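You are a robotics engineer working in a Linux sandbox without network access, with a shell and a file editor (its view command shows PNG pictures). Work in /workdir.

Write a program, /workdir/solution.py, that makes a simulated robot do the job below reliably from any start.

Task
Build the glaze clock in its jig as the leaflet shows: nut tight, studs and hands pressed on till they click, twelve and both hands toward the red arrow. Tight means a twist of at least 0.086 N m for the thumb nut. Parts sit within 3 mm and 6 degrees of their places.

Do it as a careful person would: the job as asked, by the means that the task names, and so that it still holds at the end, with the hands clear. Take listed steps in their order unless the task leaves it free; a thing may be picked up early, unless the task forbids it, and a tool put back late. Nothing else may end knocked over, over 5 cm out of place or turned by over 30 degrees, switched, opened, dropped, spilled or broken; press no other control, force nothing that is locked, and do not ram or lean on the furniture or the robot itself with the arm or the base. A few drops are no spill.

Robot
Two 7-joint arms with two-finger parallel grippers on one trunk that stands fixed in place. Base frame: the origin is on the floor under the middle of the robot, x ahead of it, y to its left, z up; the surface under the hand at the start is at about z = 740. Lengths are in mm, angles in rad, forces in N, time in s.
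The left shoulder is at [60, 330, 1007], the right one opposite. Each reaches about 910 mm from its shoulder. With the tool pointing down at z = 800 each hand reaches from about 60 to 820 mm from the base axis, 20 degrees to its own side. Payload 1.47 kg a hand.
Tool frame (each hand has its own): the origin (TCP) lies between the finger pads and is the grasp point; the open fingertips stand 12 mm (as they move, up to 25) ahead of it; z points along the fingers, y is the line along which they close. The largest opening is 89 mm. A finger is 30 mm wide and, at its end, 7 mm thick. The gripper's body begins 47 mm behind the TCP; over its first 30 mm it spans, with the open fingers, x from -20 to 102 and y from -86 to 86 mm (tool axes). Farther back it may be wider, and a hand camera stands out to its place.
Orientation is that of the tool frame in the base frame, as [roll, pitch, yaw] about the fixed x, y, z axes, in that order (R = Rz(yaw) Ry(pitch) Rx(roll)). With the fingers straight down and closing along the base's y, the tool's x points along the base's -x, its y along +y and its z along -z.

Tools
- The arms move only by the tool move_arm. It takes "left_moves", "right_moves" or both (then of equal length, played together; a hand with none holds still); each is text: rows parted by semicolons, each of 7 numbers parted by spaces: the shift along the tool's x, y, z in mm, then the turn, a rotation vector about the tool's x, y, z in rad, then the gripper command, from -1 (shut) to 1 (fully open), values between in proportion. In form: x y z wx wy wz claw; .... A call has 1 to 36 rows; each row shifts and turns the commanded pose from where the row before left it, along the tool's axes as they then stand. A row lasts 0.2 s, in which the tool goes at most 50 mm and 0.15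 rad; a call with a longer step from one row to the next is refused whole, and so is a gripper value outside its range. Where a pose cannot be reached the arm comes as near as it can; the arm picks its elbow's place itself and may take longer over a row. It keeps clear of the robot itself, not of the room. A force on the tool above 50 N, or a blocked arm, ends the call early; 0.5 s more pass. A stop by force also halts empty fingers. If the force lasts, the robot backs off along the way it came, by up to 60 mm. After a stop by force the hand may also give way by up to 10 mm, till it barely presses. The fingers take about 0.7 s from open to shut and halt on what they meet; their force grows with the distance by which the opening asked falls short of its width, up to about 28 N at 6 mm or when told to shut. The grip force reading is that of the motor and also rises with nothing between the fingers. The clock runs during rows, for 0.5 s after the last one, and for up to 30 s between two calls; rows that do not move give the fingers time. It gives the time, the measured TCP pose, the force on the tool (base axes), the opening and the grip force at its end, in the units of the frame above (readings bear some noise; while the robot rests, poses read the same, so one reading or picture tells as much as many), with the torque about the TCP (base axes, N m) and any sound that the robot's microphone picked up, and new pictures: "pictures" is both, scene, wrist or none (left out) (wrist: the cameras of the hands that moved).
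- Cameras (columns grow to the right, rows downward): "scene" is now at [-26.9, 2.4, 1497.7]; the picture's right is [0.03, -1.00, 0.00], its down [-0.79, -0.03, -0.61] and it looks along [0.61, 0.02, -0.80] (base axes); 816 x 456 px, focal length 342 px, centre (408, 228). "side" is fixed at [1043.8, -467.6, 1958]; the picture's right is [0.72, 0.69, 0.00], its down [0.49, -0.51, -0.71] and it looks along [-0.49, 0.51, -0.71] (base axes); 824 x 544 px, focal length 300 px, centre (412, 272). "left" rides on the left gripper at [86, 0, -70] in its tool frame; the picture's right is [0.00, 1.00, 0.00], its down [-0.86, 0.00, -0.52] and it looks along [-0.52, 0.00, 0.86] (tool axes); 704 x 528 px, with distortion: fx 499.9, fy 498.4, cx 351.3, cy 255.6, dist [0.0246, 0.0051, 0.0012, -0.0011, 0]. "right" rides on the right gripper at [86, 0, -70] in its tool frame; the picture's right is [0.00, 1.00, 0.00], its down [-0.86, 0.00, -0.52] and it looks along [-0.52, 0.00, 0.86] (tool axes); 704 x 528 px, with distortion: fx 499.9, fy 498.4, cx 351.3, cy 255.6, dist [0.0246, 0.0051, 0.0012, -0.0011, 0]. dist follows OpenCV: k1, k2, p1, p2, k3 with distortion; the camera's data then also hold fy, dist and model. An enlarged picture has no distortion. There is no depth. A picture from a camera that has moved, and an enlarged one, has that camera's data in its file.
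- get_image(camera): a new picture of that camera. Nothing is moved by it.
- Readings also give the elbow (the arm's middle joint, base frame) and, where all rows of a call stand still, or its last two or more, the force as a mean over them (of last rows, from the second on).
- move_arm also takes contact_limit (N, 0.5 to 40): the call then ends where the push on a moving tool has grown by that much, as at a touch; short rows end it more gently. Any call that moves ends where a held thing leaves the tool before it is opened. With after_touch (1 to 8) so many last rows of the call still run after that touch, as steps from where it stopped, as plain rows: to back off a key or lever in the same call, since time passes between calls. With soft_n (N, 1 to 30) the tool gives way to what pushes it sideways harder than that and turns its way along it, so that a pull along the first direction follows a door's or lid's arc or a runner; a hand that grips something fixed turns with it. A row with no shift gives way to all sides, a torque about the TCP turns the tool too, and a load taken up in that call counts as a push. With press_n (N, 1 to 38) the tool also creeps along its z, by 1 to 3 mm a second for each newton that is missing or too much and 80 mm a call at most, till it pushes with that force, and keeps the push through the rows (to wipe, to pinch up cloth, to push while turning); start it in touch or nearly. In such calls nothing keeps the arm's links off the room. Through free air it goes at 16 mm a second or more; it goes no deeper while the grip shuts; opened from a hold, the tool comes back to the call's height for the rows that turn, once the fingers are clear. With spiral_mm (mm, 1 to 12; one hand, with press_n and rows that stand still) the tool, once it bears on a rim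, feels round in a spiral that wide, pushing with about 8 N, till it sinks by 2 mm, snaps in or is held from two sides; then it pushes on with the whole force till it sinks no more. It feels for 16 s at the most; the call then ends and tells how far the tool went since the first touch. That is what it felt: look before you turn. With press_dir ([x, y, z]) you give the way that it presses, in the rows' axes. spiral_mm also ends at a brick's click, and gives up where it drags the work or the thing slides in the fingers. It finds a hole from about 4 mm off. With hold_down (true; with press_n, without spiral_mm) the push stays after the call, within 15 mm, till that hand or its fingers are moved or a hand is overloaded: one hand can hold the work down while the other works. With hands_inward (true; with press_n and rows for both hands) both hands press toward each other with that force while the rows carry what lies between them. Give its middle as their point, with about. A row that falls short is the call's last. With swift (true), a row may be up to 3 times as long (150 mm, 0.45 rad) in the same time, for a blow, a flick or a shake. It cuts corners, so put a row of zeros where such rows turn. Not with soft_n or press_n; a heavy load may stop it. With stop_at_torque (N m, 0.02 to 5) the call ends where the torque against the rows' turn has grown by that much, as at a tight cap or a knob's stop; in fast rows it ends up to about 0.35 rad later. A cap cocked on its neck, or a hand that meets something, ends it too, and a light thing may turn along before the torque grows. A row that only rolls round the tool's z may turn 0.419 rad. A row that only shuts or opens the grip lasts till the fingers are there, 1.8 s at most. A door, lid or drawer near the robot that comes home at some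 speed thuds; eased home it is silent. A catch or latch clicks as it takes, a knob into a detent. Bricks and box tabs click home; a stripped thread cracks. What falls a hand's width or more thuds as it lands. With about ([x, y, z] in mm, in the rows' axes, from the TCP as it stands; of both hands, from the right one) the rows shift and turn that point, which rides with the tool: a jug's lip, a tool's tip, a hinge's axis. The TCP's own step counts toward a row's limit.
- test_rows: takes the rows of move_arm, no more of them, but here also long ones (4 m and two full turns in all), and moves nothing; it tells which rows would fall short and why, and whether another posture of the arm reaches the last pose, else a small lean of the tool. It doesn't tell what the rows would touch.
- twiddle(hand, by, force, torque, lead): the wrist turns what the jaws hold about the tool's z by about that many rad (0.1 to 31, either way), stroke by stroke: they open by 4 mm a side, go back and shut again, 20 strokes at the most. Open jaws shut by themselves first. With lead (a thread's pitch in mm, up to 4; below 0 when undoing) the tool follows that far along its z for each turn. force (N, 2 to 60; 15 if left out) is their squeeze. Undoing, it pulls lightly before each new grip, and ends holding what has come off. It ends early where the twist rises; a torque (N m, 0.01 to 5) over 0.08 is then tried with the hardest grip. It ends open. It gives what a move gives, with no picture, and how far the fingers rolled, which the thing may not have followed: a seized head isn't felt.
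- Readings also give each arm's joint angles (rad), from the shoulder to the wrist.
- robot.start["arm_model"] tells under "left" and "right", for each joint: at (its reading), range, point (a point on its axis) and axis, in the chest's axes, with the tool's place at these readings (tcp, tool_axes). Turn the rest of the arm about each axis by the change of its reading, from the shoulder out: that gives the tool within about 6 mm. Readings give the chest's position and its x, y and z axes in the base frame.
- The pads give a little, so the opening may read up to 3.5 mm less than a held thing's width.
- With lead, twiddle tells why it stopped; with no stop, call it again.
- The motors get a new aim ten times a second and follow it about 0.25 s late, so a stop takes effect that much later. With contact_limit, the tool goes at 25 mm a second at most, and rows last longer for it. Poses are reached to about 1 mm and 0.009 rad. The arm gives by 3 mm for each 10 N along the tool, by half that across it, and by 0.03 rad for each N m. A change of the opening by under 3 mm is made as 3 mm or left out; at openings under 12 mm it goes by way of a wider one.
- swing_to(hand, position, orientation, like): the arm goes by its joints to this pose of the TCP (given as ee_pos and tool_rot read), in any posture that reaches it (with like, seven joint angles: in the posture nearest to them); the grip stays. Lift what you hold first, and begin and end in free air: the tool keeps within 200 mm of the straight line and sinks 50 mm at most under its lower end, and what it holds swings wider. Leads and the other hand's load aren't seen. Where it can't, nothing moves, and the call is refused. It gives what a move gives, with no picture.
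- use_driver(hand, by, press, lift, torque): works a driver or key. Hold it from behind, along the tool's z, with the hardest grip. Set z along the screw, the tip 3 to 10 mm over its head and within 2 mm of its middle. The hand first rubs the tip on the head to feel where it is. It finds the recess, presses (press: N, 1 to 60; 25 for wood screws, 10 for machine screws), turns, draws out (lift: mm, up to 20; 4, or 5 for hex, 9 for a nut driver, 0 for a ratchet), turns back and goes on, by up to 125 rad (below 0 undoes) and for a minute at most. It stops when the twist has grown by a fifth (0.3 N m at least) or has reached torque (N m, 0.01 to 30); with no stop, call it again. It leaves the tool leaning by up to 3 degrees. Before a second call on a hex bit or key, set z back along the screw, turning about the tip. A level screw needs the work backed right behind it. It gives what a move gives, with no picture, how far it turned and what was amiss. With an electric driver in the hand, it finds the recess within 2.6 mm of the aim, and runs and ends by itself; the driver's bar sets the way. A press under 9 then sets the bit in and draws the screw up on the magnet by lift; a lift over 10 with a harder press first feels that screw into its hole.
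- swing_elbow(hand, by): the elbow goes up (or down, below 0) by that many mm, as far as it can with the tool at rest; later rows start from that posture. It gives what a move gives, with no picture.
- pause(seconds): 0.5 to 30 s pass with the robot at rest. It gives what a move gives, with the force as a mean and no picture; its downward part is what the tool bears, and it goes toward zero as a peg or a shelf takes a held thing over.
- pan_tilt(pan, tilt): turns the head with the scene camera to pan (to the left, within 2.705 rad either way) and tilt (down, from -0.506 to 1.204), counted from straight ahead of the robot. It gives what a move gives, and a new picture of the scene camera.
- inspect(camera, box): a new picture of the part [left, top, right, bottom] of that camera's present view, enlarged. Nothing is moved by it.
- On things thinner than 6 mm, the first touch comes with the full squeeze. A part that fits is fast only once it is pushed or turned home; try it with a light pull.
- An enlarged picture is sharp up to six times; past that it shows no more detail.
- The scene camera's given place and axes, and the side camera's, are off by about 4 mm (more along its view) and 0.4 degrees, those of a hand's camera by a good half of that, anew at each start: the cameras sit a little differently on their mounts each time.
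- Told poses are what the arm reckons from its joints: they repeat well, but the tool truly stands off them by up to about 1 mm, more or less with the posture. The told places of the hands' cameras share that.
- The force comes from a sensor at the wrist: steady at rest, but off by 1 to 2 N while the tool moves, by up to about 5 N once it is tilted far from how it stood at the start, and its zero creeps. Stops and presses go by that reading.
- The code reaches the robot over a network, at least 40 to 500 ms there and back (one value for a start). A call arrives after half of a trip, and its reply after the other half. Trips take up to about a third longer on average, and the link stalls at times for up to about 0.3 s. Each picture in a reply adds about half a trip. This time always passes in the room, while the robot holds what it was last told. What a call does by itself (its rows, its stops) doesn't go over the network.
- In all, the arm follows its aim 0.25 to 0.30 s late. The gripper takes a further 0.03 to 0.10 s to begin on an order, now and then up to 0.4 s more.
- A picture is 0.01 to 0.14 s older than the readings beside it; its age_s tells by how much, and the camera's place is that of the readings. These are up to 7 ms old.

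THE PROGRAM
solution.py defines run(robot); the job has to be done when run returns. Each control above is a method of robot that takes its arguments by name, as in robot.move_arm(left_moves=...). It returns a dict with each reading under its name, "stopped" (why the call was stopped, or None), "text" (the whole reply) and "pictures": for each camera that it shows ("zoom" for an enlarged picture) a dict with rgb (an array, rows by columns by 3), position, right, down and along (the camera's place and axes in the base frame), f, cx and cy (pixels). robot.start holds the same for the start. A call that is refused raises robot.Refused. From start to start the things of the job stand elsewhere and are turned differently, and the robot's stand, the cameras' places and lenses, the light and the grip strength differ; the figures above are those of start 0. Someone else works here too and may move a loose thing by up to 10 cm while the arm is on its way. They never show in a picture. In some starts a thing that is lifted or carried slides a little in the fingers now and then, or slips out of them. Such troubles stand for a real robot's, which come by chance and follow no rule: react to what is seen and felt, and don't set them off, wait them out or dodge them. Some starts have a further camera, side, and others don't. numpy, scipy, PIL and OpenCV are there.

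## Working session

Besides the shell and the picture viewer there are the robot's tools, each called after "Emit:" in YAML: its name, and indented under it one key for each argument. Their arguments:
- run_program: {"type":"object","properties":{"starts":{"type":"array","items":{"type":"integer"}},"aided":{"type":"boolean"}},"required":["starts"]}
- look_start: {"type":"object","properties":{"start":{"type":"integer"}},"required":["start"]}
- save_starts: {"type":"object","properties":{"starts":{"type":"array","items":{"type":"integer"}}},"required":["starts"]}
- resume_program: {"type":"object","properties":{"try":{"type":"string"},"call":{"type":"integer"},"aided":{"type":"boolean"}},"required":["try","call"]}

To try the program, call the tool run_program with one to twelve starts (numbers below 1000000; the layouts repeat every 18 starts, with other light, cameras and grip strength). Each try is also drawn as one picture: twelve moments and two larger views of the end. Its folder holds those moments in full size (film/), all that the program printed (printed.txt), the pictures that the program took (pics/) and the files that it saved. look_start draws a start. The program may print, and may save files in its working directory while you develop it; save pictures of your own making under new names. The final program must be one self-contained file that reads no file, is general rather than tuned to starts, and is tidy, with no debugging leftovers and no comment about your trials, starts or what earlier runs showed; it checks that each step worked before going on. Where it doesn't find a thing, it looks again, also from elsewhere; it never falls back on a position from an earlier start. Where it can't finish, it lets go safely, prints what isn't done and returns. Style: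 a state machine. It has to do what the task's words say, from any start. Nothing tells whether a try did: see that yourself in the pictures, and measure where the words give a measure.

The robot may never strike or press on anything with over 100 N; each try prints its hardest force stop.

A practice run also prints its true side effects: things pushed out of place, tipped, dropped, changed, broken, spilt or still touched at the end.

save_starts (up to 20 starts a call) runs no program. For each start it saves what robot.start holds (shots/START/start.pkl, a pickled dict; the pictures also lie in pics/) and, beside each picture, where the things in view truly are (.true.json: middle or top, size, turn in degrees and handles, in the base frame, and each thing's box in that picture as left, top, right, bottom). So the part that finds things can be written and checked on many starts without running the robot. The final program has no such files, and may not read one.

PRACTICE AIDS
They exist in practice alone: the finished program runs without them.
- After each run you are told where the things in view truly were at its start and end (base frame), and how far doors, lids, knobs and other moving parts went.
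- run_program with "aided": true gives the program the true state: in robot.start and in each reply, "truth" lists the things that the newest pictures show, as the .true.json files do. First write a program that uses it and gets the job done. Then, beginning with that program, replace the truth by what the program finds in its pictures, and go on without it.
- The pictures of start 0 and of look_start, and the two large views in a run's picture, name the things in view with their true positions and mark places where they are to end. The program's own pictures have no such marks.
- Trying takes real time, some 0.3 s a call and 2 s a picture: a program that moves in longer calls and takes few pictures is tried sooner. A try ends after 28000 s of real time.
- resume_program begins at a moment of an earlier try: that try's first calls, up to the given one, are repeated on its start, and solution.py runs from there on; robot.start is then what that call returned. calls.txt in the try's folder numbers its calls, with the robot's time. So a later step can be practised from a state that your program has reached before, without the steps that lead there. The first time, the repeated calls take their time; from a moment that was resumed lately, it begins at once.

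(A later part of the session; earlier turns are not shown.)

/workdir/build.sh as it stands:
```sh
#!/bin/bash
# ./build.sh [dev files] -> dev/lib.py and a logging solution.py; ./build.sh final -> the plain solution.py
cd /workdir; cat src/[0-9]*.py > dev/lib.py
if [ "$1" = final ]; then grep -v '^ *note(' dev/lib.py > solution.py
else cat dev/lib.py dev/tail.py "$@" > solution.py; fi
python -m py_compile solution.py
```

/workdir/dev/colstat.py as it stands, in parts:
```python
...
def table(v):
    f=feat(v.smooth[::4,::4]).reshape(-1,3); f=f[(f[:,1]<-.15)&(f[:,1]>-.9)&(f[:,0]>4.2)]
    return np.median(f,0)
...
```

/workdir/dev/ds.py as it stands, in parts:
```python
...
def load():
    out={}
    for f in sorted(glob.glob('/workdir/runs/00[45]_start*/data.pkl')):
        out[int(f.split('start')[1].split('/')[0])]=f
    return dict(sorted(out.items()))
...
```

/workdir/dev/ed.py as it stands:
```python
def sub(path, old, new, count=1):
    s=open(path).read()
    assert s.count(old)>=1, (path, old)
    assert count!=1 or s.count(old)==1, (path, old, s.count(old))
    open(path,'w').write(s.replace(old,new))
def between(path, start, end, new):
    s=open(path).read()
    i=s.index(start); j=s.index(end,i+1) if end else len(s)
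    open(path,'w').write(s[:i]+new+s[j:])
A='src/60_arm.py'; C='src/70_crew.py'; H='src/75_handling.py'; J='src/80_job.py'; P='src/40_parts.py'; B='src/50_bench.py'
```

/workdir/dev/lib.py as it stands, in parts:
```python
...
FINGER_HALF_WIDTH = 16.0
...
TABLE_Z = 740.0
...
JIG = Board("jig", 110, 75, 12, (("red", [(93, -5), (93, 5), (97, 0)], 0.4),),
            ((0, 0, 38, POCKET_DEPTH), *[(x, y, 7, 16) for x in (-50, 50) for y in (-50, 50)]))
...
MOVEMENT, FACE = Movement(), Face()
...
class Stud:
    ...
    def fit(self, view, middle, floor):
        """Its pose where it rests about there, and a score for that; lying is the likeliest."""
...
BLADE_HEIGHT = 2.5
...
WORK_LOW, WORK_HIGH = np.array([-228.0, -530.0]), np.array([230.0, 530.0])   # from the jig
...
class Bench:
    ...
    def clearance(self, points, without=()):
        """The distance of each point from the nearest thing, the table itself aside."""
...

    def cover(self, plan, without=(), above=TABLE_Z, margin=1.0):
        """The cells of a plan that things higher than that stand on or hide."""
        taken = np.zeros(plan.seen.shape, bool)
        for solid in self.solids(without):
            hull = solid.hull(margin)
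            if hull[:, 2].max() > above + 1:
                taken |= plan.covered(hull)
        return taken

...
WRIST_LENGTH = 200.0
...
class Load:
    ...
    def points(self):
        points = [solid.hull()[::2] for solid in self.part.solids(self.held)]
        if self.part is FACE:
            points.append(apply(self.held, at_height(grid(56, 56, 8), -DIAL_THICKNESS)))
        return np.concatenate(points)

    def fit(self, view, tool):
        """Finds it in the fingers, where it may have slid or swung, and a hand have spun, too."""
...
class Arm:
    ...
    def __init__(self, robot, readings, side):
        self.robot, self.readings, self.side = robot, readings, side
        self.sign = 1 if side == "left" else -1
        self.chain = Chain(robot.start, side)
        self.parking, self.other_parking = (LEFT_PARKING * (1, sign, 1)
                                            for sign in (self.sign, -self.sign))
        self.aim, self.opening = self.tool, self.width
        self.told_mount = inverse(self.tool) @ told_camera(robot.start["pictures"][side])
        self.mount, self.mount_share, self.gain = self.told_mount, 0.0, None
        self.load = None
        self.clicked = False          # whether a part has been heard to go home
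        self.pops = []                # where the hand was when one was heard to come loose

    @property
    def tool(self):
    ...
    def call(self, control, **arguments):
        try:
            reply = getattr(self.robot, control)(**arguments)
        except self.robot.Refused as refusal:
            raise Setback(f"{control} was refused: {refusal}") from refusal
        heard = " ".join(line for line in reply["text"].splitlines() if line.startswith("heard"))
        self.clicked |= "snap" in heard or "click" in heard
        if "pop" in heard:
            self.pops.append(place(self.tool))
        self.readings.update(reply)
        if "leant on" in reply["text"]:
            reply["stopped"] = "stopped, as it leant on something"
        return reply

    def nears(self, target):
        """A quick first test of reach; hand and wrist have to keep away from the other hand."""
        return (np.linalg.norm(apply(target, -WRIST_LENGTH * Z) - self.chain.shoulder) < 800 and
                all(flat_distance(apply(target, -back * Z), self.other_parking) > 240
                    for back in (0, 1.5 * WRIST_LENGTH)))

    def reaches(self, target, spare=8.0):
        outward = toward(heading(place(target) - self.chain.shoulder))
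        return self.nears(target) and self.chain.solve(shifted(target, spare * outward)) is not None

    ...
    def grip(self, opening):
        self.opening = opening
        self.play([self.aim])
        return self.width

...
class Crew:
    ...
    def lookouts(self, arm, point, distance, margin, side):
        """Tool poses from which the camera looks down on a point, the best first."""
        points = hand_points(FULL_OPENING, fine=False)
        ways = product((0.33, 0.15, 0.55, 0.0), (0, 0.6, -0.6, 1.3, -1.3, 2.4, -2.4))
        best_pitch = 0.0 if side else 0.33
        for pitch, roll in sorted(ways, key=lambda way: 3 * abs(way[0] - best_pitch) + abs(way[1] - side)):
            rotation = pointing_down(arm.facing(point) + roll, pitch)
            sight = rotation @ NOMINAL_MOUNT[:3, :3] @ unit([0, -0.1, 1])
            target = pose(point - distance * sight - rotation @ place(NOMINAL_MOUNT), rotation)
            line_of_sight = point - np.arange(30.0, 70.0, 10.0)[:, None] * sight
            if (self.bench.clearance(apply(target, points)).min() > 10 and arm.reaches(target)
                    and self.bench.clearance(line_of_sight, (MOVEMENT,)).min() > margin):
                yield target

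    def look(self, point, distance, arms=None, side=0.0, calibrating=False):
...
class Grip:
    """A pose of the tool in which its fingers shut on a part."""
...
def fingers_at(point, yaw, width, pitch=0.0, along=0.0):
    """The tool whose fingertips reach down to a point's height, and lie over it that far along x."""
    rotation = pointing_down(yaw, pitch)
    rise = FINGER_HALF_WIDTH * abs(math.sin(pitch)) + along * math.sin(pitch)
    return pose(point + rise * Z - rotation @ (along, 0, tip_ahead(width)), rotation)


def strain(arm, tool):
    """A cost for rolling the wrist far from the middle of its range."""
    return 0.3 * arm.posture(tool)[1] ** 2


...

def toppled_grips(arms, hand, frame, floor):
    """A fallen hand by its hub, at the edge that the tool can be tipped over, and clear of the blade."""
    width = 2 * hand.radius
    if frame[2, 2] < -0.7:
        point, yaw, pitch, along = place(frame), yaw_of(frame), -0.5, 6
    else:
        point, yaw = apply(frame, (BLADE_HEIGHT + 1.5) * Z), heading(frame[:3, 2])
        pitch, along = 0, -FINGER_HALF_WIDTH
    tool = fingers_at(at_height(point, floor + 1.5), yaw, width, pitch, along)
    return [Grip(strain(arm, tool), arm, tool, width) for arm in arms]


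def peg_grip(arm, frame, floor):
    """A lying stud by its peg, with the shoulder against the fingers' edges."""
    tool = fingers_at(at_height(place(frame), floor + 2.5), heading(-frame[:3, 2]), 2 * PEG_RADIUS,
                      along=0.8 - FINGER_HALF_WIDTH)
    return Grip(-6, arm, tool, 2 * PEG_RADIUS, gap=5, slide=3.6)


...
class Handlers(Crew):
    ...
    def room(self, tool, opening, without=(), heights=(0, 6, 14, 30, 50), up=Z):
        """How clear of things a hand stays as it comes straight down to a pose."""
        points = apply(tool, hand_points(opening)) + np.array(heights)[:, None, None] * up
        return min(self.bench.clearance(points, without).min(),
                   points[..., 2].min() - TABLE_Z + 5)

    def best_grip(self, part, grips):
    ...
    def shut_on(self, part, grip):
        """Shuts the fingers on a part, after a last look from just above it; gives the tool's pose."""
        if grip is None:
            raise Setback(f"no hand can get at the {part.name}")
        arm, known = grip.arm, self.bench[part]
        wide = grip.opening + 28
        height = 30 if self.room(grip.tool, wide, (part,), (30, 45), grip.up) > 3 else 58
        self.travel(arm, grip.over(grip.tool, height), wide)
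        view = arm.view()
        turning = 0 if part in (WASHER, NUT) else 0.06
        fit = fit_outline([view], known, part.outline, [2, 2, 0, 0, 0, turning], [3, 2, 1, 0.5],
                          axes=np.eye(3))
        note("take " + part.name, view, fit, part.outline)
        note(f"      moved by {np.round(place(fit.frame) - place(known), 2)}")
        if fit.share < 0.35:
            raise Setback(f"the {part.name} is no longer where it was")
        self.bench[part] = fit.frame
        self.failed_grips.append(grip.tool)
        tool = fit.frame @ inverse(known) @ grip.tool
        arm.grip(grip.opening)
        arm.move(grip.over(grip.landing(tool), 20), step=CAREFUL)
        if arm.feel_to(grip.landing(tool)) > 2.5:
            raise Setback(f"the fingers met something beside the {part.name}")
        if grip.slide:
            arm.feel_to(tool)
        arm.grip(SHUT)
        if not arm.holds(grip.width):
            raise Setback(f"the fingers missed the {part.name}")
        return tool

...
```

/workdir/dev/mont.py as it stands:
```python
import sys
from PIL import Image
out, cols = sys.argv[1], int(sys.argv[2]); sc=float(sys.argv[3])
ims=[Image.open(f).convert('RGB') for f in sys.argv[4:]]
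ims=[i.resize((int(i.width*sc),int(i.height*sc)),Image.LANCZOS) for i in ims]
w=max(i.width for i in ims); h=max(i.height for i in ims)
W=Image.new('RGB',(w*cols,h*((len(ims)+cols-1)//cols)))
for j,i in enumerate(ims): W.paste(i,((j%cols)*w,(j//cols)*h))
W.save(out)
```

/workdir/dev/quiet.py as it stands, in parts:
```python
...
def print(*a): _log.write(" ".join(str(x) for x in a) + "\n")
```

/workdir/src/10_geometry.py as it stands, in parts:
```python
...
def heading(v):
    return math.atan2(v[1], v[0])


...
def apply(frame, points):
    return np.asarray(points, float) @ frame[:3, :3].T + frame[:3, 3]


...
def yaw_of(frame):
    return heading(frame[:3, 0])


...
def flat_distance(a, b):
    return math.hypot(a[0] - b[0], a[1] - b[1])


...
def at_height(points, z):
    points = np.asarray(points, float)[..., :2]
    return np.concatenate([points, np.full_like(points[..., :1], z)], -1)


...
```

```bash
cd /workdir; for d in runs/030_*; do echo $d; grep -nE "^!!" $d/log.txt | cut -c1-130 | head -50; done
```

```text
runs/030_start81
59:!! ## droop hour hand 0.53 spin 0.00
69:!! the hour hand has turned too far in the fingers
76:!! the hour hand has turned too far in the fingers
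105:!! ## OK hour hand after droop; steps 10
128:!! ## side hour hand at [524. 194. 745.]
131:!! dropped on purpose
156:!! ## OK hour hand after side; steps 8
180:!! ## drop hour hand at [551. 222. 745.]
183:!! dropped on purpose
205:!! ## OK hour hand after drop; steps 8
228:!! ## back hour hand at [592. 222. 745.]
231:!! dropped on purpose
254:!! ## OK hour hand after back; steps 8
270:!! ## droop minute hand 0.84 spin 0.00
280:!! the minute hand has turned too far in the fingers
287:!! the minute hand has turned too far in the fingers
315:!! ## OK minute hand after droop; steps 10
339:!! ## side minute hand at [565. 222. 745.]
342:!! dropped on purpose
365:!! ## OK minute hand after side; steps 8
388:!! ## drop minute hand at [538. 208. 745.]
391:!! dropped on purpose
426:!! the minute hand is no longer where it was
438:!! no hand can get at the minute hand
479:!! ## OK minute hand after drop; steps 22
503:!! ## back minute hand at [524. 208. 745.]
506:!! dropped on purpose
531:!! ## OK minute hand after back; steps 8
runs/030_start82
54:!! ## droop hour hand 0.63 spin -0.00
62:!! the right arm was stopped in row 1 (right hand): the arm was blocked (arm near the robot's body); the commanded pose is now 
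89:!! the hour hand does not show from near
131:!! ## OK hour hand after droop; steps 14
159:!! ## side hour hand at [426. 235. 745.]
162:!! dropped on purpose
214:!! the fingers met something beside the hour hand
255:!! ## OK hour hand after side; steps 21
280:!! ## drop hour hand at [440. 235. 745.]
283:!! dropped on purpose
304:!! ## OK hour hand after drop; steps 8
328:!! ## back hour hand at [454. 249. 745.]
331:!! dropped on purpose
352:!! ## OK hour hand after back; steps 8
368:!! ## droop minute hand 0.73 spin -0.14
382:!! the right arm fell short of its goal
393:!! the right arm fell short of its goal
456:!! ## OK minute hand after droop; steps 16
486:!! ## side minute hand at [413. -40. 745.]
489:!! dropped on purpose
520:!! ## OK minute hand after side; steps 8
548:!! ## drop minute hand at [617. 208. 745.]
551:!! dropped on purpose
593:!! ## OK minute hand after drop; steps 11
617:!! ## back minute hand at [604. 194. 745.]
620:!! dropped on purpose
663:!! the minute hand does not show from near
707:!! ## OK minute hand after back; steps 16
runs/030_start83
62:!! ## droop hour hand 0.78 spin 0.00
73:!! the hour hand has turned too far in the fingers
81:!! the hour hand has turned too far in the fingers
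114:!! ## OK hour hand after droop; steps 10
145:!! ## side hour hand at [362. 179. 745.]
148:!! dropped on purpose
183:!! the left arm was stopped in row 17 (left hand): the held thing left the tool; the commanded pose is now the measured one
208:!! the hour hand is no longer where it was
232:!! ## OK hour hand after side; steps 21
258:!! ## drop hour hand at [567. 427. 745.]
261:!! dropped on purpose
283:!! ## OK hour hand after drop; steps 8
309:!! ## back hour hand at [567. 400. 745.]
312:!! dropped on purpose
329:!! the hour hand does not show from near
347:!! the fingers met something beside the hour hand
365:!! the fingers met something beside the hour hand
395:!! the left arm was stopped, as it leant on something
405:!! the left arm was stopped, as it leant on something
415:!! the left arm was stopped, as it leant on something
425:!! the left arm was stopped, as it leant on something
435:!! the left arm was stopped, as it leant on something
441:!! the left arm was stopped, as it leant on something
runs/030_start85
55:!! ## droop hour hand 0.75 spin 0.00
65:!! the hour hand has turned too far in the fingers
72:!! the hour hand has turned too far in the fingers
102:!! ## OK hour hand after droop; steps 10
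130:!! ## side hour hand at [400. 163. 745.]
133:!! dropped on purpose
174:!! ## OK hour hand after side; steps 11
204:!! ## drop hour hand at [400. 232. 745.]
207:!! dropped on purpose
227:!! ## OK hour hand after drop; steps 8
250:!! ## back hour hand at [632. 259. 745.]
253:!! dropped on purpose
292:!! no hand can get at the hour hand
301:!! no hand can get at the hour hand
310:!! no hand can get at the hour hand
319:!! no hand can get at the hour hand
328:!! no hand can get at the hour hand
337:!! no hand can get at the hour hand
346:!! no hand can get at the hour hand
357:!! no hand can get at the hour hand
366:!! no hand can get at the hour hand
```

```bash
cd /workdir && sed -n 325,445p runs/030_start83/log.txt | cut -c1-210
```

```text
n036_search_hour_hand at [632.5 446.5 748. ]
== LOCATE hour hand
   393.7 l move4  p[595.8, 438.2, 828.0] w88.8 F[0.1, 0.3, 0.1] q[-0.7, 0.6, 0.3] e67 
n037_not_seen_hour_hand
!! the hour hand does not show from near
== RECOVER hour hand
   395.4 l move1  p[595.4, 437.7, 867.9] w88.8 F[-0.1, -0.2, 0.4] q[-0.8, 0.4, 0.4] e57 
   398.1 l move8  p[299.0, 529.9, 959.8] w88.8 F[0.1, -0.2, 0.0] q[-0.7, -0.5, 1.3] e153 
   400.1 l swin  p[299.9, 529.8, 959.6] w88.8 F[0.0, -0.2, 0.1] q[-0.0, -0.0, 1.1] e3 
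== NEXT_PART hour hand
== LOCATE hour hand
   403.4 l move8  p[593.8, 439.3, 828.4] w88.8 F[-0.2, 0.1, 0.3] q[0.1, -0.1, 0.3] e13 
n038_located_hour_hand at [632.1 446.6 748. ]
== TAKE_FITTING hour hand
      grip for hour hand cost 2.3 -> 2.3 room 6.5 left slide 0.0 width 13.0 gap 10.0 lean 0.50 roll -2.76
   410.4 l move23  p[627.0, 442.9, 854.0] w50.8 F[-0.1, 0.7, 0.0] q[0.4, -0.9, 0.4] e44 
   411.7 l move2  p[626.9, 442.2, 800.7] w50.8 F[0.0, 0.1, -0.1] q[0.3, -1.2, 0.3] e47 
n039_take_hour_hand share 0.91/55 at [633.1 447.1 748. ]
      moved by [1.02 0.5  0.  ]
   413.6 l move1  p[626.3, 442.0, 800.5] w22.8 F[-0.2, 0.6, 0.1] q[0.3, -1.2, 0.3] e47 
   414.7 l move1  p[627.3, 444.2, 791.2] w22.8 F[-0.2, 0.6, 0.0] q[0.2, -1.2, 0.3] e46 
   417.0 l move7 {'contact_limit': 5.0} p[627.1, 443.2, 777.4] w22.8 F[-0.8, 1.0, 0.2] q[0.2, -1.2, 0.3] e47 stopped in row 7 (left hand): the force on the tool changed by as much as was asked; the commanded po
!! the fingers met something beside the hour hand
== RECOVER hour hand
   418.3 l move1  p[627.3, 443.1, 817.5] w22.8 F[-0.1, 0.7, 0.1] q[0.3, -1.1, 0.3] e46 
== NEXT_PART hour hand
== LOCATE hour hand
   424.0 l move24  p[596.6, 438.5, 828.5] w88.8 F[-0.3, 0.3, 0.3] q[0.1, -0.1, 0.3] e12 
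   425.1 l move1  p[595.9, 438.6, 827.9] w88.8 F[-0.2, 0.2, 0.1] q[0.1, -0.1, 0.3] e12 
   426.2 l move1  p[596.0, 440.0, 827.1] w88.8 F[-0.2, 0.2, 0.1] q[0.1, -0.1, 0.3] e12 
n040_located_hour_hand at [632.  446.3 748. ]
== TAKE_FITTING hour hand
      grip for hour hand cost 2.3 -> 6.3 room 6.4 left slide 0.0 width 13.0 gap 10.0 lean 0.50 roll -2.76
   432.5 l move23  p[626.2, 443.3, 854.0] w50.8 F[-0.2, 0.6, 0.1] q[0.4, -0.9, 0.4] e42 
   433.8 l move2  p[626.7, 442.7, 800.9] w50.8 F[0.1, 0.5, 0.3] q[0.2, -1.2, 0.3] e46 
n041_take_hour_hand share 0.95/56 at [633.2 447.2 748. ]
      moved by [1.17 0.96 0.  ]
   435.8 l move1  p[626.3, 442.5, 800.5] w22.8 F[0.0, 0.6, 0.0] q[0.2, -1.2, 0.3] e46 
   436.9 l move1  p[628.0, 443.6, 791.2] w22.8 F[0.0, 0.7, 0.1] q[0.2, -1.2, 0.3] e46 
   439.5 l move7 {'contact_limit': 5.0} p[627.5, 443.1, 774.2] w22.4 F[-1.4, 1.5, 0.8] q[0.2, -1.3, 0.3] e45 stopped in row 7 (left hand): the force on the tool changed by as much as was asked; the commanded po
!! the fingers met something beside the hour hand
== RECOVER hour hand
   440.8 l move1  p[627.5, 443.4, 814.8] w22.8 F[0.2, 0.6, 0.2] q[0.3, -1.1, 0.3] e45 
== NEXT_PART hour hand
== LOCATE hour hand
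   446.6 l move24  p[596.0, 439.9, 827.8] w88.8 F[-0.1, 0.2, 0.2] q[0.1, -0.1, 0.3] e11 
n042_located_hour_hand at [632.1 446.5 748. ]
== TAKE_FITTING hour hand
      grip for hour hand cost 2.3 -> 10.3 room 6.5 left slide 0.0 width 13.0 gap 10.0 lean 0.50 roll -2.75
   452.9 l move23  p[626.5, 443.9, 853.3] w50.8 F[-0.2, 1.1, 0.2] q[0.4, -0.9, 0.3] e42 
   454.2 l move2  p[626.9, 443.0, 801.8] w50.8 F[0.0, 0.3, 0.2] q[0.2, -1.1, 0.3] e45 
n043_take_hour_hand share 0.96/57 at [633.2 447.2 748. ]
      moved by [1.09 0.67 0.  ]
   456.1 l move1  p[626.5, 442.7, 801.4] w22.8 F[-0.1, 0.6, 0.1] q[0.2, -1.1, 0.3] e45 
   457.2 l move1  p[628.4, 442.9, 791.4] w22.8 F[-0.1, 0.7, 0.3] q[0.2, -1.2, 0.3] e45 
   459.5 l move7 {'contact_limit': 5.0} p[627.2, 443.5, 772.7] w22.8 F[-1.9, 0.5, 3.1] q[0.2, -1.3, 0.2] e44 
   460.8 l move1  p[627.2, 443.5, 771.4] w13.2 F[-0.3, 0.9, 2.2] q[0.2, -1.3, 0.2] e44 
   468.3 l move33  p[594.1, 450.2, 838.7] w13.2 F[-0.4, 1.9, -0.4] q[-0.0, -1.7, 0.7] e7 
   469.4 l move1  p[594.4, 450.8, 821.0] w13.2 F[-0.5, 1.8, -0.5] q[-0.0, -1.7, 0.7] e8 
   473.9 l move18 {'contact_limit': 5} p[594.6, 451.5, 768.3] w13.2 F[-0.3, 1.9, -0.2] q[0.0, -1.8, 0.7] e13 
   475.2 l move1  p[594.6, 451.5, 768.5] w18.8 F[-0.3, 2.0, -0.2] q[0.0, -1.8, 0.7] e13 
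   476.4 l move1  p[594.4, 451.4, 813.2] w18.8 F[-0.3, 1.8, -0.4] q[0.0, -1.7, 0.7] e11 
== NEXT_PART hour hand
== LOCATE hour hand
   479.6 l move11  p[570.1, 458.7, 821.8] w88.8 F[-0.1, 0.0, 0.4] q[0.5, -0.4, 0.3] e43 
   480.7 l move1  p[570.2, 460.1, 819.8] w88.8 F[-0.1, 0.1, 0.2] q[0.5, -0.4, 0.3] e43 
n044_located_hour_hand at [611.8 484.4 748. ]
== TAKE_FITTING hour hand
      grip for hour hand cost 0.1 -> 4.2 room 2.0 left slide 0.0 width 13.0 gap 10.0 lean 0.50 roll 0.66
   485.6 l move16  p[550.8, 478.7, 828.0] w50.8 F[0.3, -1.5, -0.2] q[0.5, -0.0, 1.2] e59 the left forearm leant on something, up to 32 N | stopped in row 15 (left hand): the arm was blocked (forearm on somethin
!! the left arm was stopped, as it leant on something
== RECOVER hour hand
   486.9 l move1  p[550.4, 477.8, 859.4] w50.8 F[-0.1, -0.4, 0.0] q[0.5, -0.0, 1.3] e54 the left wrist leant on something, up to 38 N | stopped in row 1 (left hand): the arm was blocked; the commanded pose is n
== NEXT_PART hour hand
== LOCATE hour hand
   489.8 l move10  p[574.9, 472.8, 827.6] w88.8 F[-0.5, 0.2, 0.4] q[0.4, -0.4, 0.3] e39 
n045_located_hour_hand at [611.6 484.5 748. ]
== TAKE_FITTING hour hand
      grip for hour hand cost 0.1 -> 4.2 room 2.0 left slide 0.0 width 13.0 gap 10.0 lean 0.50 roll 0.64
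   494.1 l move15  p[560.5, 485.4, 828.9] w50.8 F[0.1, -0.3, 0.0] q[0.5, -0.0, 1.3] e57 the left wrist leant on something, up to 22 N | stopped in row 13 (left hand): the arm was blocked; the commanded pose is 
!! the left arm was stopped, as it leant on something
== RECOVER hour hand
   495.3 l move1  p[561.4, 486.1, 869.7] w50.8 F[0.0, -0.5, 0.1] q[0.5, -0.0, 1.3] e53 the left wrist leant on something, up to 5 N
== NEXT_PART hour hand
== LOCATE hour hand
   498.0 l move9  p[573.9, 473.7, 826.6] w88.8 F[-0.4, -0.1, 0.3] q[0.4, -0.4, 0.3] e40 
n046_located_hour_hand at [611.8 484.6 748. ]
== TAKE_FITTING hour hand
      grip for hour hand cost 0.1 -> 22.2 room -2.0 left slide 0.0 width 13.0 gap 10.0 lean 0.50 roll 0.64
   502.1 l move15  p[556.5, 485.5, 828.6] w50.8 F[0.0, -0.5, -0.3] q[0.5, -0.0, 1.2] e57 the left wrist leant on something, up to 39 N | stopped in row 13 (left hand): the arm was blocked; the commanded pose is
!! the left arm was stopped, as it leant on something
== RECOVER hour hand
   503.2 l move1  p[555.8, 485.7, 868.2] w50.8 F[-0.5, -0.6, -0.7] q[0.5, -0.0, 1.3] e52 
== NEXT_PART hour hand
== LOCATE hour hand
   506.0 l move9  p[574.6, 473.3, 828.1] w88.8 F[-0.1, -0.1, 0.1] q[0.4, -0.4, 0.3] e39 
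n047_located_hour_hand at [611.7 484.5 748. ]
== TAKE_FITTING hour hand
      grip for hour hand cost 0.1 -> 22.2 room -2.0 left slide 0.0 width 13.0 gap 10.0 lean 0.50 roll 0.63
   510.0 l move15  p[557.1, 486.6, 828.6] w50.8 F[0.0, -0.4, -0.2] q[0.5, -0.1, 1.2] e57 the left wrist leant on something, up to 34 N | stopped in row 13 (left hand): the arm was blocked; the commanded pose is
!! the left arm was stopped, as it leant on something
== RECOVER hour hand
   511.1 l move1  p[556.8, 486.3, 868.0] w50.8 F[-0.3, -0.7, -0.3] q[0.5, -0.0, 1.3] e52 
== NEXT_PART hour hand
== LOCATE hour hand
   513.9 l move9  p[574.4, 473.9, 827.0] w88.8 F[-0.3, -0.1, 0.0] q[0.4, -0.4, 0.3] e39 
n048_located_hour_hand at [611.7 484.5 748. ]
== TAKE_FITTING hour hand
      grip for hour hand cost 0.1 -> 22.2 room -2.0 left slide 0.0 width 13.0 gap 10.0 lean 0.50 roll 0.64
   518.2 l move15  p[558.5, 484.9, 829.3] w50.8 F[0.0, -0.6, -0.1] q[0.5, -0.0, 1.3] e58 the left forearm leant on something, up to 86 N | stopped in row 14 (left hand): the arm was blocked (forearm on somethin
!! the left arm was stopped, as it leant on something
== RECOVER hour hand
   519.4 l move1  p[555.7, 482.8, 836.4] w50.8 F[-1.5, -1.0, 0.6] q[0.5, -0.0, 1.3] e56 the left forearm leant on something, up to 34 N | stopped in row 1 (left hand): the arm was blocked; the commanded pose is
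== NEXT_PART hour hand
== LOCATE hour hand
   522.3 l move10  p[573.5, 473.5, 824.9] w88.8 F[-0.2, 0.1, 0.2] q[0.4, -0.4, 0.3] e39 the left forearm leant on something, up to 20 N
!! the left arm was stopped, as it leant on something
== RECOVER hour hand
   523.4 l move1  p[573.4, 473.7, 865.3] w88.8 F[-0.5, 0.5, 0.1] q[0.5, -0.2, 0.4] e30 
== FINISH hour hand
   525.7 l move7  p[300.6, 529.2, 960.2] w88.8 F[-0.1, -0.2, 0.0] q[0.3, 0.2, 1.1] e53 
```

View /workdir/runs/030_start83/film.png

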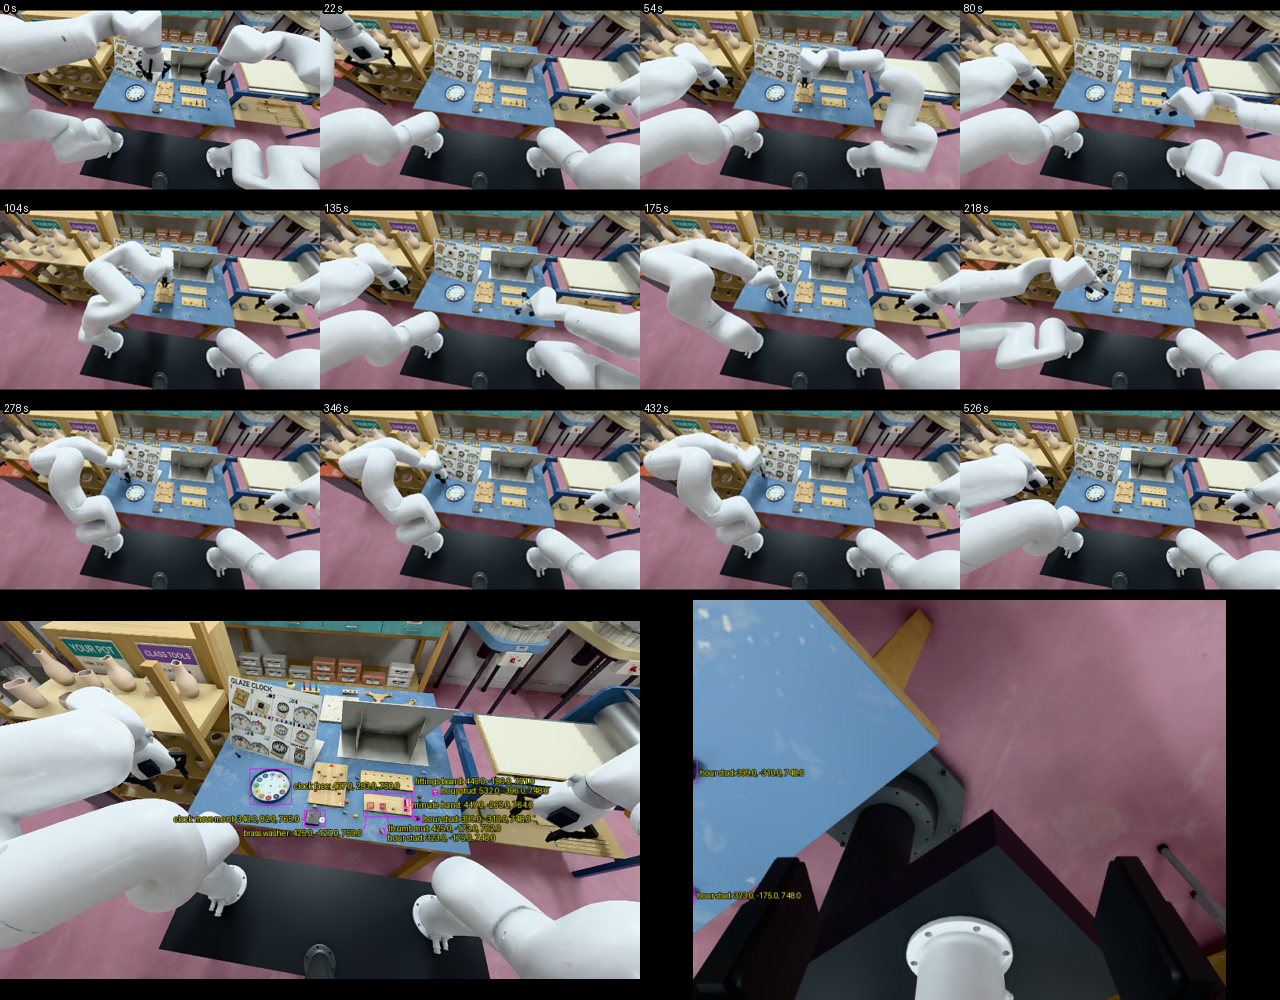

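```bash
cd /workdir && grep -n "def hand_points" -B22 -A28 src/*.py | cut -d- -f3- | cut -c1-130; grep -c "leant on" runs/0[12]*/log.txt | grep -v ":0"
```

```text
# The gripper, and where its camera really sits
# --------------------------------------------------------------------------

FULL_OPENING = 89.0
FINGER_HALF_WIDTH = 16.0
FINGER_THICKNESS = 7.0
CAMERA_LOOK = math.asin(0.5172)
NOMINAL_MOUNT = pose((85.65, 0, -70.3), turn(-CAMERA_LOOK * Y) @ turn(math.pi / 2 * Z))


def tip_ahead(opening):
    """How far the fingertips stand ahead of the TCP at this opening."""
    return math.sqrt(55.0 ** 2 - (opening / 2 - 9.0) ** 2) - 30.0


def finger_corners(opening, side):
    """Points in the tool frame whose convex hull holds one finger."""
    return np.array([(x, side * (opening / 2 + out), tip_ahead(opening) - back)
                     for x in (-FINGER_HALF_WIDTH, FINGER_HALF_WIDTH)
                     for out, back in ((0, 0), (FINGER_THICKNESS, 0), (0, 60), (24, 60))])


src/30_calibration.py:24:def hand_points(opening, fine=True):
    """Points on the fingers, the gripper's body, its camera and the wrist, in the tool frame."""
    tip, inner = tip_ahead(opening), opening / 2
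    across = np.linspace(-FINGER_HALF_WIDTH, FINGER_HALF_WIDTH, 9 if fine else 3)
    points = [(x, side * (inner + out), tip) for side in (-1, 1) for x in across
              for out in (0, FINGER_THICKNESS / 2, FINGER_THICKNESS)]
    points += [(x, side * (inner + out), tip - back) for side in (-1, 1) for x in across[::2]
               for back in ((4, 8, 13, 20, 30, 45) if fine else (45,))
               for out in (0, FINGER_THICKNESS + 0.2 * back)]
    points += [(x, side * (inner + 42), z) for side in (-1, 1) for x in (-20, 20) for z in (-47, -80)]
    points += [(x, y, z) for x in (70, 103) for y in (-22, 22) for z in (-47, -90)]
    points += [(-70, y, z) for y in (-20, 20) for z in (-85, -150)]
    points += [55 * toward(yaw) + z * Z for yaw in np.arange(8) * math.tau / 8
               for z in (-77, -170, -280)]
    return np.array(points)


def finger_outline(side):
    """The straight edges of a fully open finger, as its own camera sees them."""
    pad, back = side * FULL_OPENING / 2, side * (FULL_OPENING / 2 + 6.46)
    return joined([line((-9.5, pad, 10.8), (11.5, pad, 10.8), 14),
                   line((-14.5, pad, 5), (-14.5, pad, -9), 12),
                   line((16.5, back, 7), (16.5, back, -3), 12),
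                   line((14, pad + side * 3.5, 11.8), (14, pad + side * 6, 11.8), 5)])


def find_mount(picture):
    """The camera's pose in the tool frame, from a picture of the open fingers."""
    view = View(picture, NOMINAL_MOUNT)
```

```bash
cd /workdir && ls runs/030_start83/film runs/030_start83/pics | head -40; python - <<'EOF'
import json,glob
f=sorted(glob.glob('/workdir/shots/11/pics/*.true.json'))
print(f)
for x in f:
    d=json.load(open(x))
    things = d if isinstance(d,list) else d.get('things',d)
    print(x, [ (t.get('name'), t.get('middle') or t.get('top'), t.get('size')) for t in things if 'stud' not in t.get('name','')])
    break
EOF
```

```text
runs/030_start83/film:
00_0s.png
01_22s.png
02_54s.png
03_80s.png
04_104s.png
05_135s.png
06_175s.png
07_218s.png
08_278s.png
09_346s.png
10_432s.png
11_526s.png

runs/030_start83/pics:
000_left.json
000_left.png
000_right.json
000_right.png
000_scene.json
000_scene.png
000_side.json
000_side.png
004_scene.json
004_scene.png
005_zoom.json
005_zoom.png
006_zoom.json
006_zoom.png
007_zoom.json
007_zoom.png
008_zoom.json
008_zoom.png
009_zoom.json
009_zoom.png
010_zoom.json
010_zoom.png
013_right.json
013_right.png
015_right.json
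['/workdir/shots/11/pics/000_left.true.json', '/workdir/shots/11/pics/000_right.true.json', '/workdir/shots/11/pics/000_scene.true.json', '/workdir/shots/11/pics/000_side.true.json']
/workdir/shots/11/pics/000_left.true.json [('clock movement', None, [56.0, 74.0, 50.0]), ('clock face', None, [172.0, 172.0, 20.0]), ('brass washer', None, [24.0, 24.0, 2.0]), ('thumb nut', None, [19.0, 19.0, 8.0])]
```

```bash
cd /workdir && grep -l "leant on" runs/*/log.txt; python dev/mont.py /tmp/m.png 2 1 runs/030_start83/pics/000_side.png runs/030_start83/pics/004_scene.png; cat runs/030_start83/pics/004_scene.json | head -30
```

```text
runs/009_start38/log.txt
runs/030_start83/log.txt
{"position": [-33.0, 9.4, 1491.0], "right": [0.1347, -0.9909, 0.0], "down": [-0.8396, -0.1141, -0.531], "along": [0.5262, 0.0715, -0.8474], "f": 273.2, "cx": 408.0, "cy": 228.0, "age_s": 0.032}
```

View /tmp/m.png

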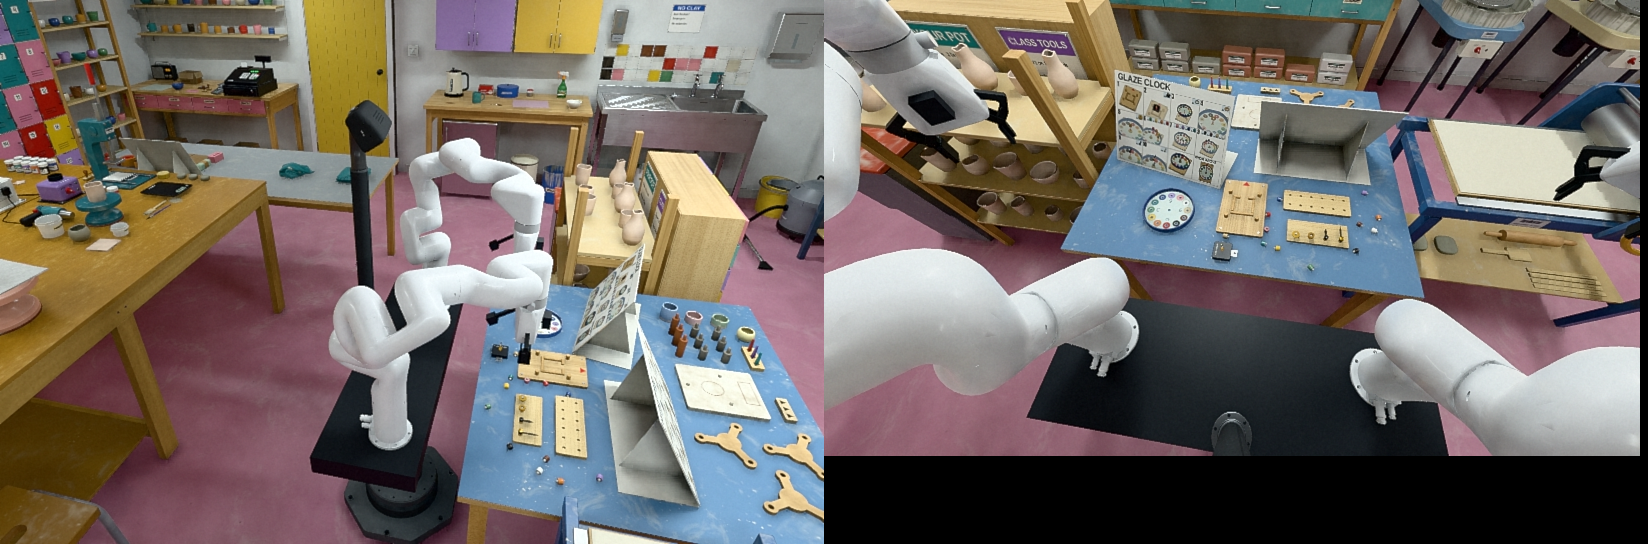

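```bash
cd /workdir && for s in 82 81; do grep -nE "^!!|located|grip for" runs/030_start$s/log.txt | sed -n '/back minute/,$p' | cut -c1-150; done; grep -nE "^!!|located|grip for" runs/030_start81/log.txt | sed -n '/drop minute/,/OK/p' | cut -c1-150; grep -nE "^!!|located|grip for" runs/030_start82/log.txt | sed -n '/side hour/,/OK/p' | cut -c1-150;  sed -n 55,64p runs/030_start82/log.txt | cut -c1-250; sed -n 368,395p runs/030_start82/log.txt | cut -c1-200
```

```text
617:!! ## back minute hand at [604. 194. 745.]
620:!! dropped on purpose
663:!! the minute hand does not show from near
669:n088_located_minute_hand at [620.2 181.9 746.5]
672:      grip for minute hand cost 0.0 -> 0.0 room 6.5 left slide 0.0 width 13.0 gap 10.0 lean 0.00 roll 0.36
691:n090_located_minute_hand at [611.6 191.9 740. ]
694:      grip for minute hand cost 1.0 -> 1.0 room 6.5 left slide 0.0 width 13.0 gap 10.0 lean 0.00 roll 1.80
707:!! ## OK minute hand after back; steps 16
503:!! ## back minute hand at [524. 208. 745.]
506:!! dropped on purpose
516:n056_located_minute_hand at [561.4 188.5 740. ]
519:      grip for minute hand cost 0.6 -> 0.6 room 6.5 left slide 0.0 width 13.0 gap 10.0 lean 0.00 roll -1.44
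531:!! ## OK minute hand after back; steps 8
388:!! ## drop minute hand at [538. 208. 745.]
391:!! dropped on purpose
398:n043_located_minute_hand at [532.7 219.8 750. ]
401:      grip for minute hand cost 0.0 -> 0.0 room 6.5 left slide 0.0 width 13.0 gap 10.0 lean 0.50 roll 0.17
416:n045_located_minute_hand at [410.4 172.6 746.5]
418:      grip for minute hand cost 0.0 -> 18.0 room -1.3 right slide 0.0 width 13.0 gap 10.0 lean 0.00 roll -0.00
426:!! the minute hand is no longer where it was
435:n047_located_minute_hand at [438.3 163.9 746.5]
437:      grip for minute hand none
438:!! no hand can get at the minute hand
444:n048_located_minute_hand at [527.  226.1 746.5]
447:      grip for minute hand cost 0.0 -> 0.0 room 6.5 left slide 0.0 width 13.0 gap 10.0 lean 0.00 roll -0.17
462:n050_located_minute_hand at [520.3 209.8 740. ]
465:      grip for minute hand cost 0.6 -> 0.6 room 6.5 left slide 0.0 width 13.0 gap 10.0 lean 0.00 roll 1.42
479:!! ## OK minute hand after drop; steps 22
159:!! ## side hour hand at [426. 235. 745.]
162:!! dropped on purpose
168:n024_located_hour_hand at [434.3 264.  748. ]
171:      grip for hour hand cost 0.0 -> 0.0 room 6.5 left slide 0.0 width 13.0 gap 10.0 lean 0.50 roll -0.26
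186:n026_located_hour_hand at [452.2 246.3 748. ]
189:      grip for hour hand cost 0.0 -> 0.0 room 6.5 left slide 0.0 width 13.0 gap 10.0 lean 0.50 roll -0.26
204:n028_located_hour_hand at [473.2 250.4 746.5]
207:      grip for hour hand cost 0.6 -> 0.6 room 6.5 left slide 0.0 width 13.0 gap 10.0 lean 0.00 roll 1.38
214:!! the fingers met something beside the hour hand
220:n030_located_hour_hand at [475.4 257.2 746.5]
224:      grip for hour hand cost 0.9 -> 0.9 room 6.5 left slide 0.0 width 13.0 gap 10.0 lean 0.00 roll -1.75
239:n032_located_hour_hand at [478.5 236.1 740. ]
243:      grip for hour hand cost 0.4 -> 0.4 room 6.5 left slide 0.0 width 13.0 gap 10.0 lean 0.00 roll 1.13
255:!! ## OK hour hand after side; steps 21
   35.7 r move6  p[411.0, -210.3, 820.6] w21.6 F[1.8, -0.2, 1.6] q[0.7, 0.8, -0.5] e12 
   39.2 r move14 {'contact_limit': 5.0} p[409.8, -210.4, 780.9] w21.6 F[1.8, -0.2, 1.3] q[0.7, 0.7, -0.8] e28 
   40.5 r move1  p[409.5, -210.4, 780.6] w13.2 F[1.6, -0.3, 1.5] q[0.7, 0.7, -0.8] e28 
   41.3 r move1  p[409.9, -209.9, 820.4] w13.2 F[1.9, -0.2, 1.7] q[0.7, 0.9, -0.5] e13 
   42.1 r move1  p[410.3, -209.7, 820.7] w13.2 F[1.8, 0.0, 1.6] q[0.7, 0.9, -0.5] e13 
   42.9 r move1  p[411.4, -211.8, 820.5] w13.2 F[1.7, -0.2, 1.5] q[0.7, 0.8, -0.5] e13 
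   45.5 r move5  p[411.4, -211.5, 820.6] w13.2 F[1.7, -0.1, 1.5] q[0.7, 0.8, -0.5] e13 stopped in row 1 (right hand): the arm was blocked (arm near the robot's body); the commanded pose is now the measured one
!! the right arm was stopped in row 1 (right hand): the arm was blocked (arm near the robot's body); the commanded pose is now the measured one
== RECOVER hour hand
   46.5 r move1  p[411.4, -211.5, 820.6] w21.1 F[1.8, -0.1, 1.5] q[0.7, 0.8, -0.5] e13 
!! ## droop minute hand 0.73 spin -0.14
   374.8 r move7  p[412.6, -254.1, 820.4] w22.3 F[2.4, 0.4, 1.9] q[0.3, 0.8, -0.7] e12 
   378.2 r move14 {'contact_limit': 5.0} p[412.4, -254.2, 780.5] w22.3 F[2.4, 0.4, 2.2] q[0.3, 0.6, -0.9] e3 
   379.2 r move1  p[412.3, -254.2, 780.5] w13.7 F[2.2, 0.3, 2.2] q[0.3, 0.6, -0.9] e3 
   380.2 r move1  p[411.8, -254.8, 821.1] w13.7 F[2.8, 0.4, 2.8] q[0.3, 0.8, -0.7] e13 
   382.8 r move7  p[427.5, -254.8, 874.6] w13.7 F[0.2, 0.6, 0.0] q[0.3, 3.0, -0.9] e16 
== SET_ON minute hand
   386.2 r move18  p[532.1, -18.2, 857.3] w13.7 F[0.1, 0.9, -0.1] q[0.6, 2.6, -1.5] e2 right hand out of reach, approached as far as the arm can: row 14 (row 14: the arm is stretched; short by 16.0 mm
   387.1 r move1  p[532.3, -18.4, 857.8] w13.7 F[0.2, 0.7, 0.0] q[0.6, 2.6, -1.5] e2 
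   387.9 r move4  p[532.0, -17.3, 857.8] w13.7 F[0.1, 0.7, 0.0] q[0.6, 2.6, -1.5] e3 right hand out of reach, approached as far as the arm can: row 1 (row 1: the arm is stretched; short by 18.0 mm and
   388.7 r move1  p[532.0, -17.4, 857.7] w13.7 F[0.2, 0.7, 0.0] q[0.6, 2.6, -1.5] e2 
   389.5 r move4  p[532.9, -17.4, 857.8] w13.7 F[0.2, 0.6, 0.0] q[0.6, 2.5, -1.5] e3 right hand out of reach, approached as far as the arm can: row 1 (row 1: the arm is stretched; short by 18.0 mm and
   390.3 r move1  p[532.8, -17.4, 857.7] w13.7 F[0.1, 0.6, -0.1] q[0.6, 2.5, -1.5] e3 
   391.1 r move4  p[532.6, -16.5, 857.6] w13.7 F[0.3, 0.7, -0.2] q[0.6, 2.5, -1.5] e3 right hand out of reach, approached as far as the arm can: row 1 (row 1: the arm is stretched; short by 18.0 mm an
!! the right arm fell short of its goal
== RECOVER minute hand
   392.3 r move2  p[531.2, -16.7, 877.2] w13.7 F[0.3, 0.7, 0.0] q[0.7, 2.5, -1.6] e4 right hand out of reach, approached as far as the arm can: row 2 (row 2: joint 6 at its end (1 is at the shoulder);
== SET_ON minute hand
   393.2 r move5  p[531.0, -16.0, 876.9] w13.7 F[0.1, 0.7, 0.2] q[0.7, 2.4, -1.6] e8 right hand out of reach, approached as far as the arm can: row 1 (row 1: joint 6 at its end (1 is at the shoulder);
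   394.1 r move1  p[530.9, -15.7, 876.9] w13.7 F[0.3, 0.5, 0.1] q[0.7, 2.4, -1.6] e1 
   394.9 r move5  p[530.6, -14.7, 876.9] w13.7 F[0.4, 0.7, 0.0] q[0.7, 2.4, -1.6] e2 right hand out of reach, approached as far as the arm can: row 1 (row 1: the arm is stretched; short by 16.0 mm and
   395.7 r move1  p[530.8, -14.9, 876.8] w13.7 F[0.3, 0.6, 0.1] q[0.7, 2.4, -1.6] e2 
   396.5 r move5  p[531.3, -14.7, 875.3] w13.7 F[0.2, 0.7, 0.0] q[0.8, 2.4, -1.6] e3 right hand out of reach, approached as far as the arm can: row 1 (row 1: the arm is stretched; short by 15.0 mm and
   397.3 r move1  p[531.5, -14.9, 875.6] w13.7 F[0.2, 0.7, 0.1] q[0.8, 2.4, -1.6] e3 
   398.1 r move5  p[530.9, -14.0, 875.5] w13.7 F[0.0, 0.7, 0.1] q[0.8, 2.4, -1.6] e2 right hand out of reach, approached as far as the arm can: row 1 (row 1: the arm is stretched; short by 15.0 mm and
!! the right arm fell short of its goal
== RECOVER minute hand
   399.5 r move2  p[530.5, -13.8, 887.7] w13.7 F[-0.1, 1.0, 0.0] q[1.2, 2.0, -1.6] e9 right hand out of reach, approached as far as the arm can: row 1 (row 1: joint 6 at its end (1 is at the shoulder)
```

```bash
cd /workdir && grep -n "def lies_near" -A6 src/10_geometry.py && cat > /tmp/e3.py <<'EOF'
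import sys; sys.path.insert(0,'dev')
from ed import *
sub(A, '''        self.pops = []                # where the hand was when one was heard to come loose
''', '''        self.pops = []                # where the hand was when one was heard to come loose
        self.bumps = []               # the tool's poses when the arm met something
''')
sub(A, '''            reply["stopped"] = "stopped, as it leant on something"
''', '''            reply["stopped"] = "stopped, as it leant on something"
            self.bumps.append(self.tool)
''')
sub(A, '''        """A quick first test of reach; hand and wrist have to keep away from the other hand."""
        return (np.linalg.norm(apply(target, -WRIST_LENGTH * Z) - self.chain.shoulder) < 800 and
                all(flat_distance(apply(target, -back * Z), self.other_parking) > 240
                    for back in (0, 1.5 * WRIST_LENGTH)))
''', '''        """A quick first test of reach, away from the other hand and from what the arm has met."""
        wrist = apply(target, -WRIST_LENGTH * Z)
        return (np.linalg.norm(wrist - self.chain.shoulder) < 800
                and all(flat_distance(apply(target, -back * Z), self.other_parking) > 240
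                        for back in (0, 1.5 * WRIST_LENGTH))
                and all(flat_distance(wrist, apply(bump, -WRIST_LENGTH * Z)) > 80
                        for bump in self.bumps))
''')
sub(B, '''    def cover(self, plan''', '''    def side_room(self, tool):
        """How far the wrist stays from the furniture that stands beside the table."""
        return WORK_HIGH[1] - 15 - abs(apply(tool, -280 * Z)[1] - self[JIG][1, 3])

    def cover(self, plan''')
sub(H, '''        return min(self.bench.clearance(points, without).min(),
                   points[..., 2].min() - TABLE_Z + 5)
''', '''        return min(self.bench.clearance(points, without).min(), self.bench.side_room(tool),
                   points[..., 2].min() - TABLE_Z + 5)
''')
sub(C, '''            if (self.bench.clearance(apply(target, points)).min() > 10 and arm.reaches(target)
                    and self.bench.clearance(line_of_sight, (MOVEMENT,)).min() > margin):
''', '''            if (self.bench.clearance(apply(target, points)).min() > 10
                    and self.bench.side_room(target) > 0 and arm.reaches(target)
                    and self.bench.clearance(line_of_sight, (MOVEMENT,)).min() > margin):
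''')
sub(H, '''        self.failed_grips.append(grip.tool)
        tool = fit.frame''', '''        tool = fit.frame''')
sub(H, '''        arm, known = grip.arm, self.bench[part]
''', '''        self.failed_grips.append(grip.tool)
        arm, known = grip.arm, self.bench[part]
''')
between(H, 'def toppled_grips', 'def peg_grip', '''def toppled_grips(arms, hand, frame, floor):
    """A fallen hand by its hub; best at the edge that the tool can be tipped over, to right it."""
    width, hub = 2 * hand.radius, apply(frame, (BLADE_HEIGHT + 1.5) * Z)
    if frame[2, 2] < -0.7:
        stances = [(0, yaw_of(frame), -0.5, 6), (9, yaw_of(frame), 0, 0),
                   (9, yaw_of(frame) + math.pi, 0, 0)]
    else:
        stances = [(0, heading(frame[:3, 2]), 0, -FINGER_HALF_WIDTH),
                   (9, heading(-frame[:3, 2]), 0, FINGER_HALF_WIDTH)]
    for arm, (cost, yaw, pitch, along) in product(arms, stances):
        tool = fingers_at(at_height(hub, floor + 1.5), yaw, width, pitch, along)
        yield Grip(cost + strain(arm, tool), arm, tool, width)


''')
EOF
python /tmp/e3.py && ./build.sh && grep -n "failed_grips" src/*.py
```

```text
90:def lies_near(frame, other, distance, angle):
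91-    off = inverse(other) @ frame
92-    return np.linalg.norm(place(off)) < distance and np.linalg.norm(turn_vector(off[:3, :3])) < angle
93-
94-
95-def pointing_down(yaw, pitch=0.0):
96-    """Tool axes with the camera's side toward yaw; a pitch swings the fingers to that side."""
src/70_crew.py:31:        self.failed_grips = []
src/75_handling.py:152:                           for tool in self.failed_grips)
src/75_handling.py:164:        self.failed_grips.append(grip.tool)
src/75_handling.py:217:                if len(self.failed_grips) < 3:
src/80_job.py:133:            self.part, self.crew.failed_grips = part, []
src/80_job.py:211:                                         for tool in crew.failed_grips)
```

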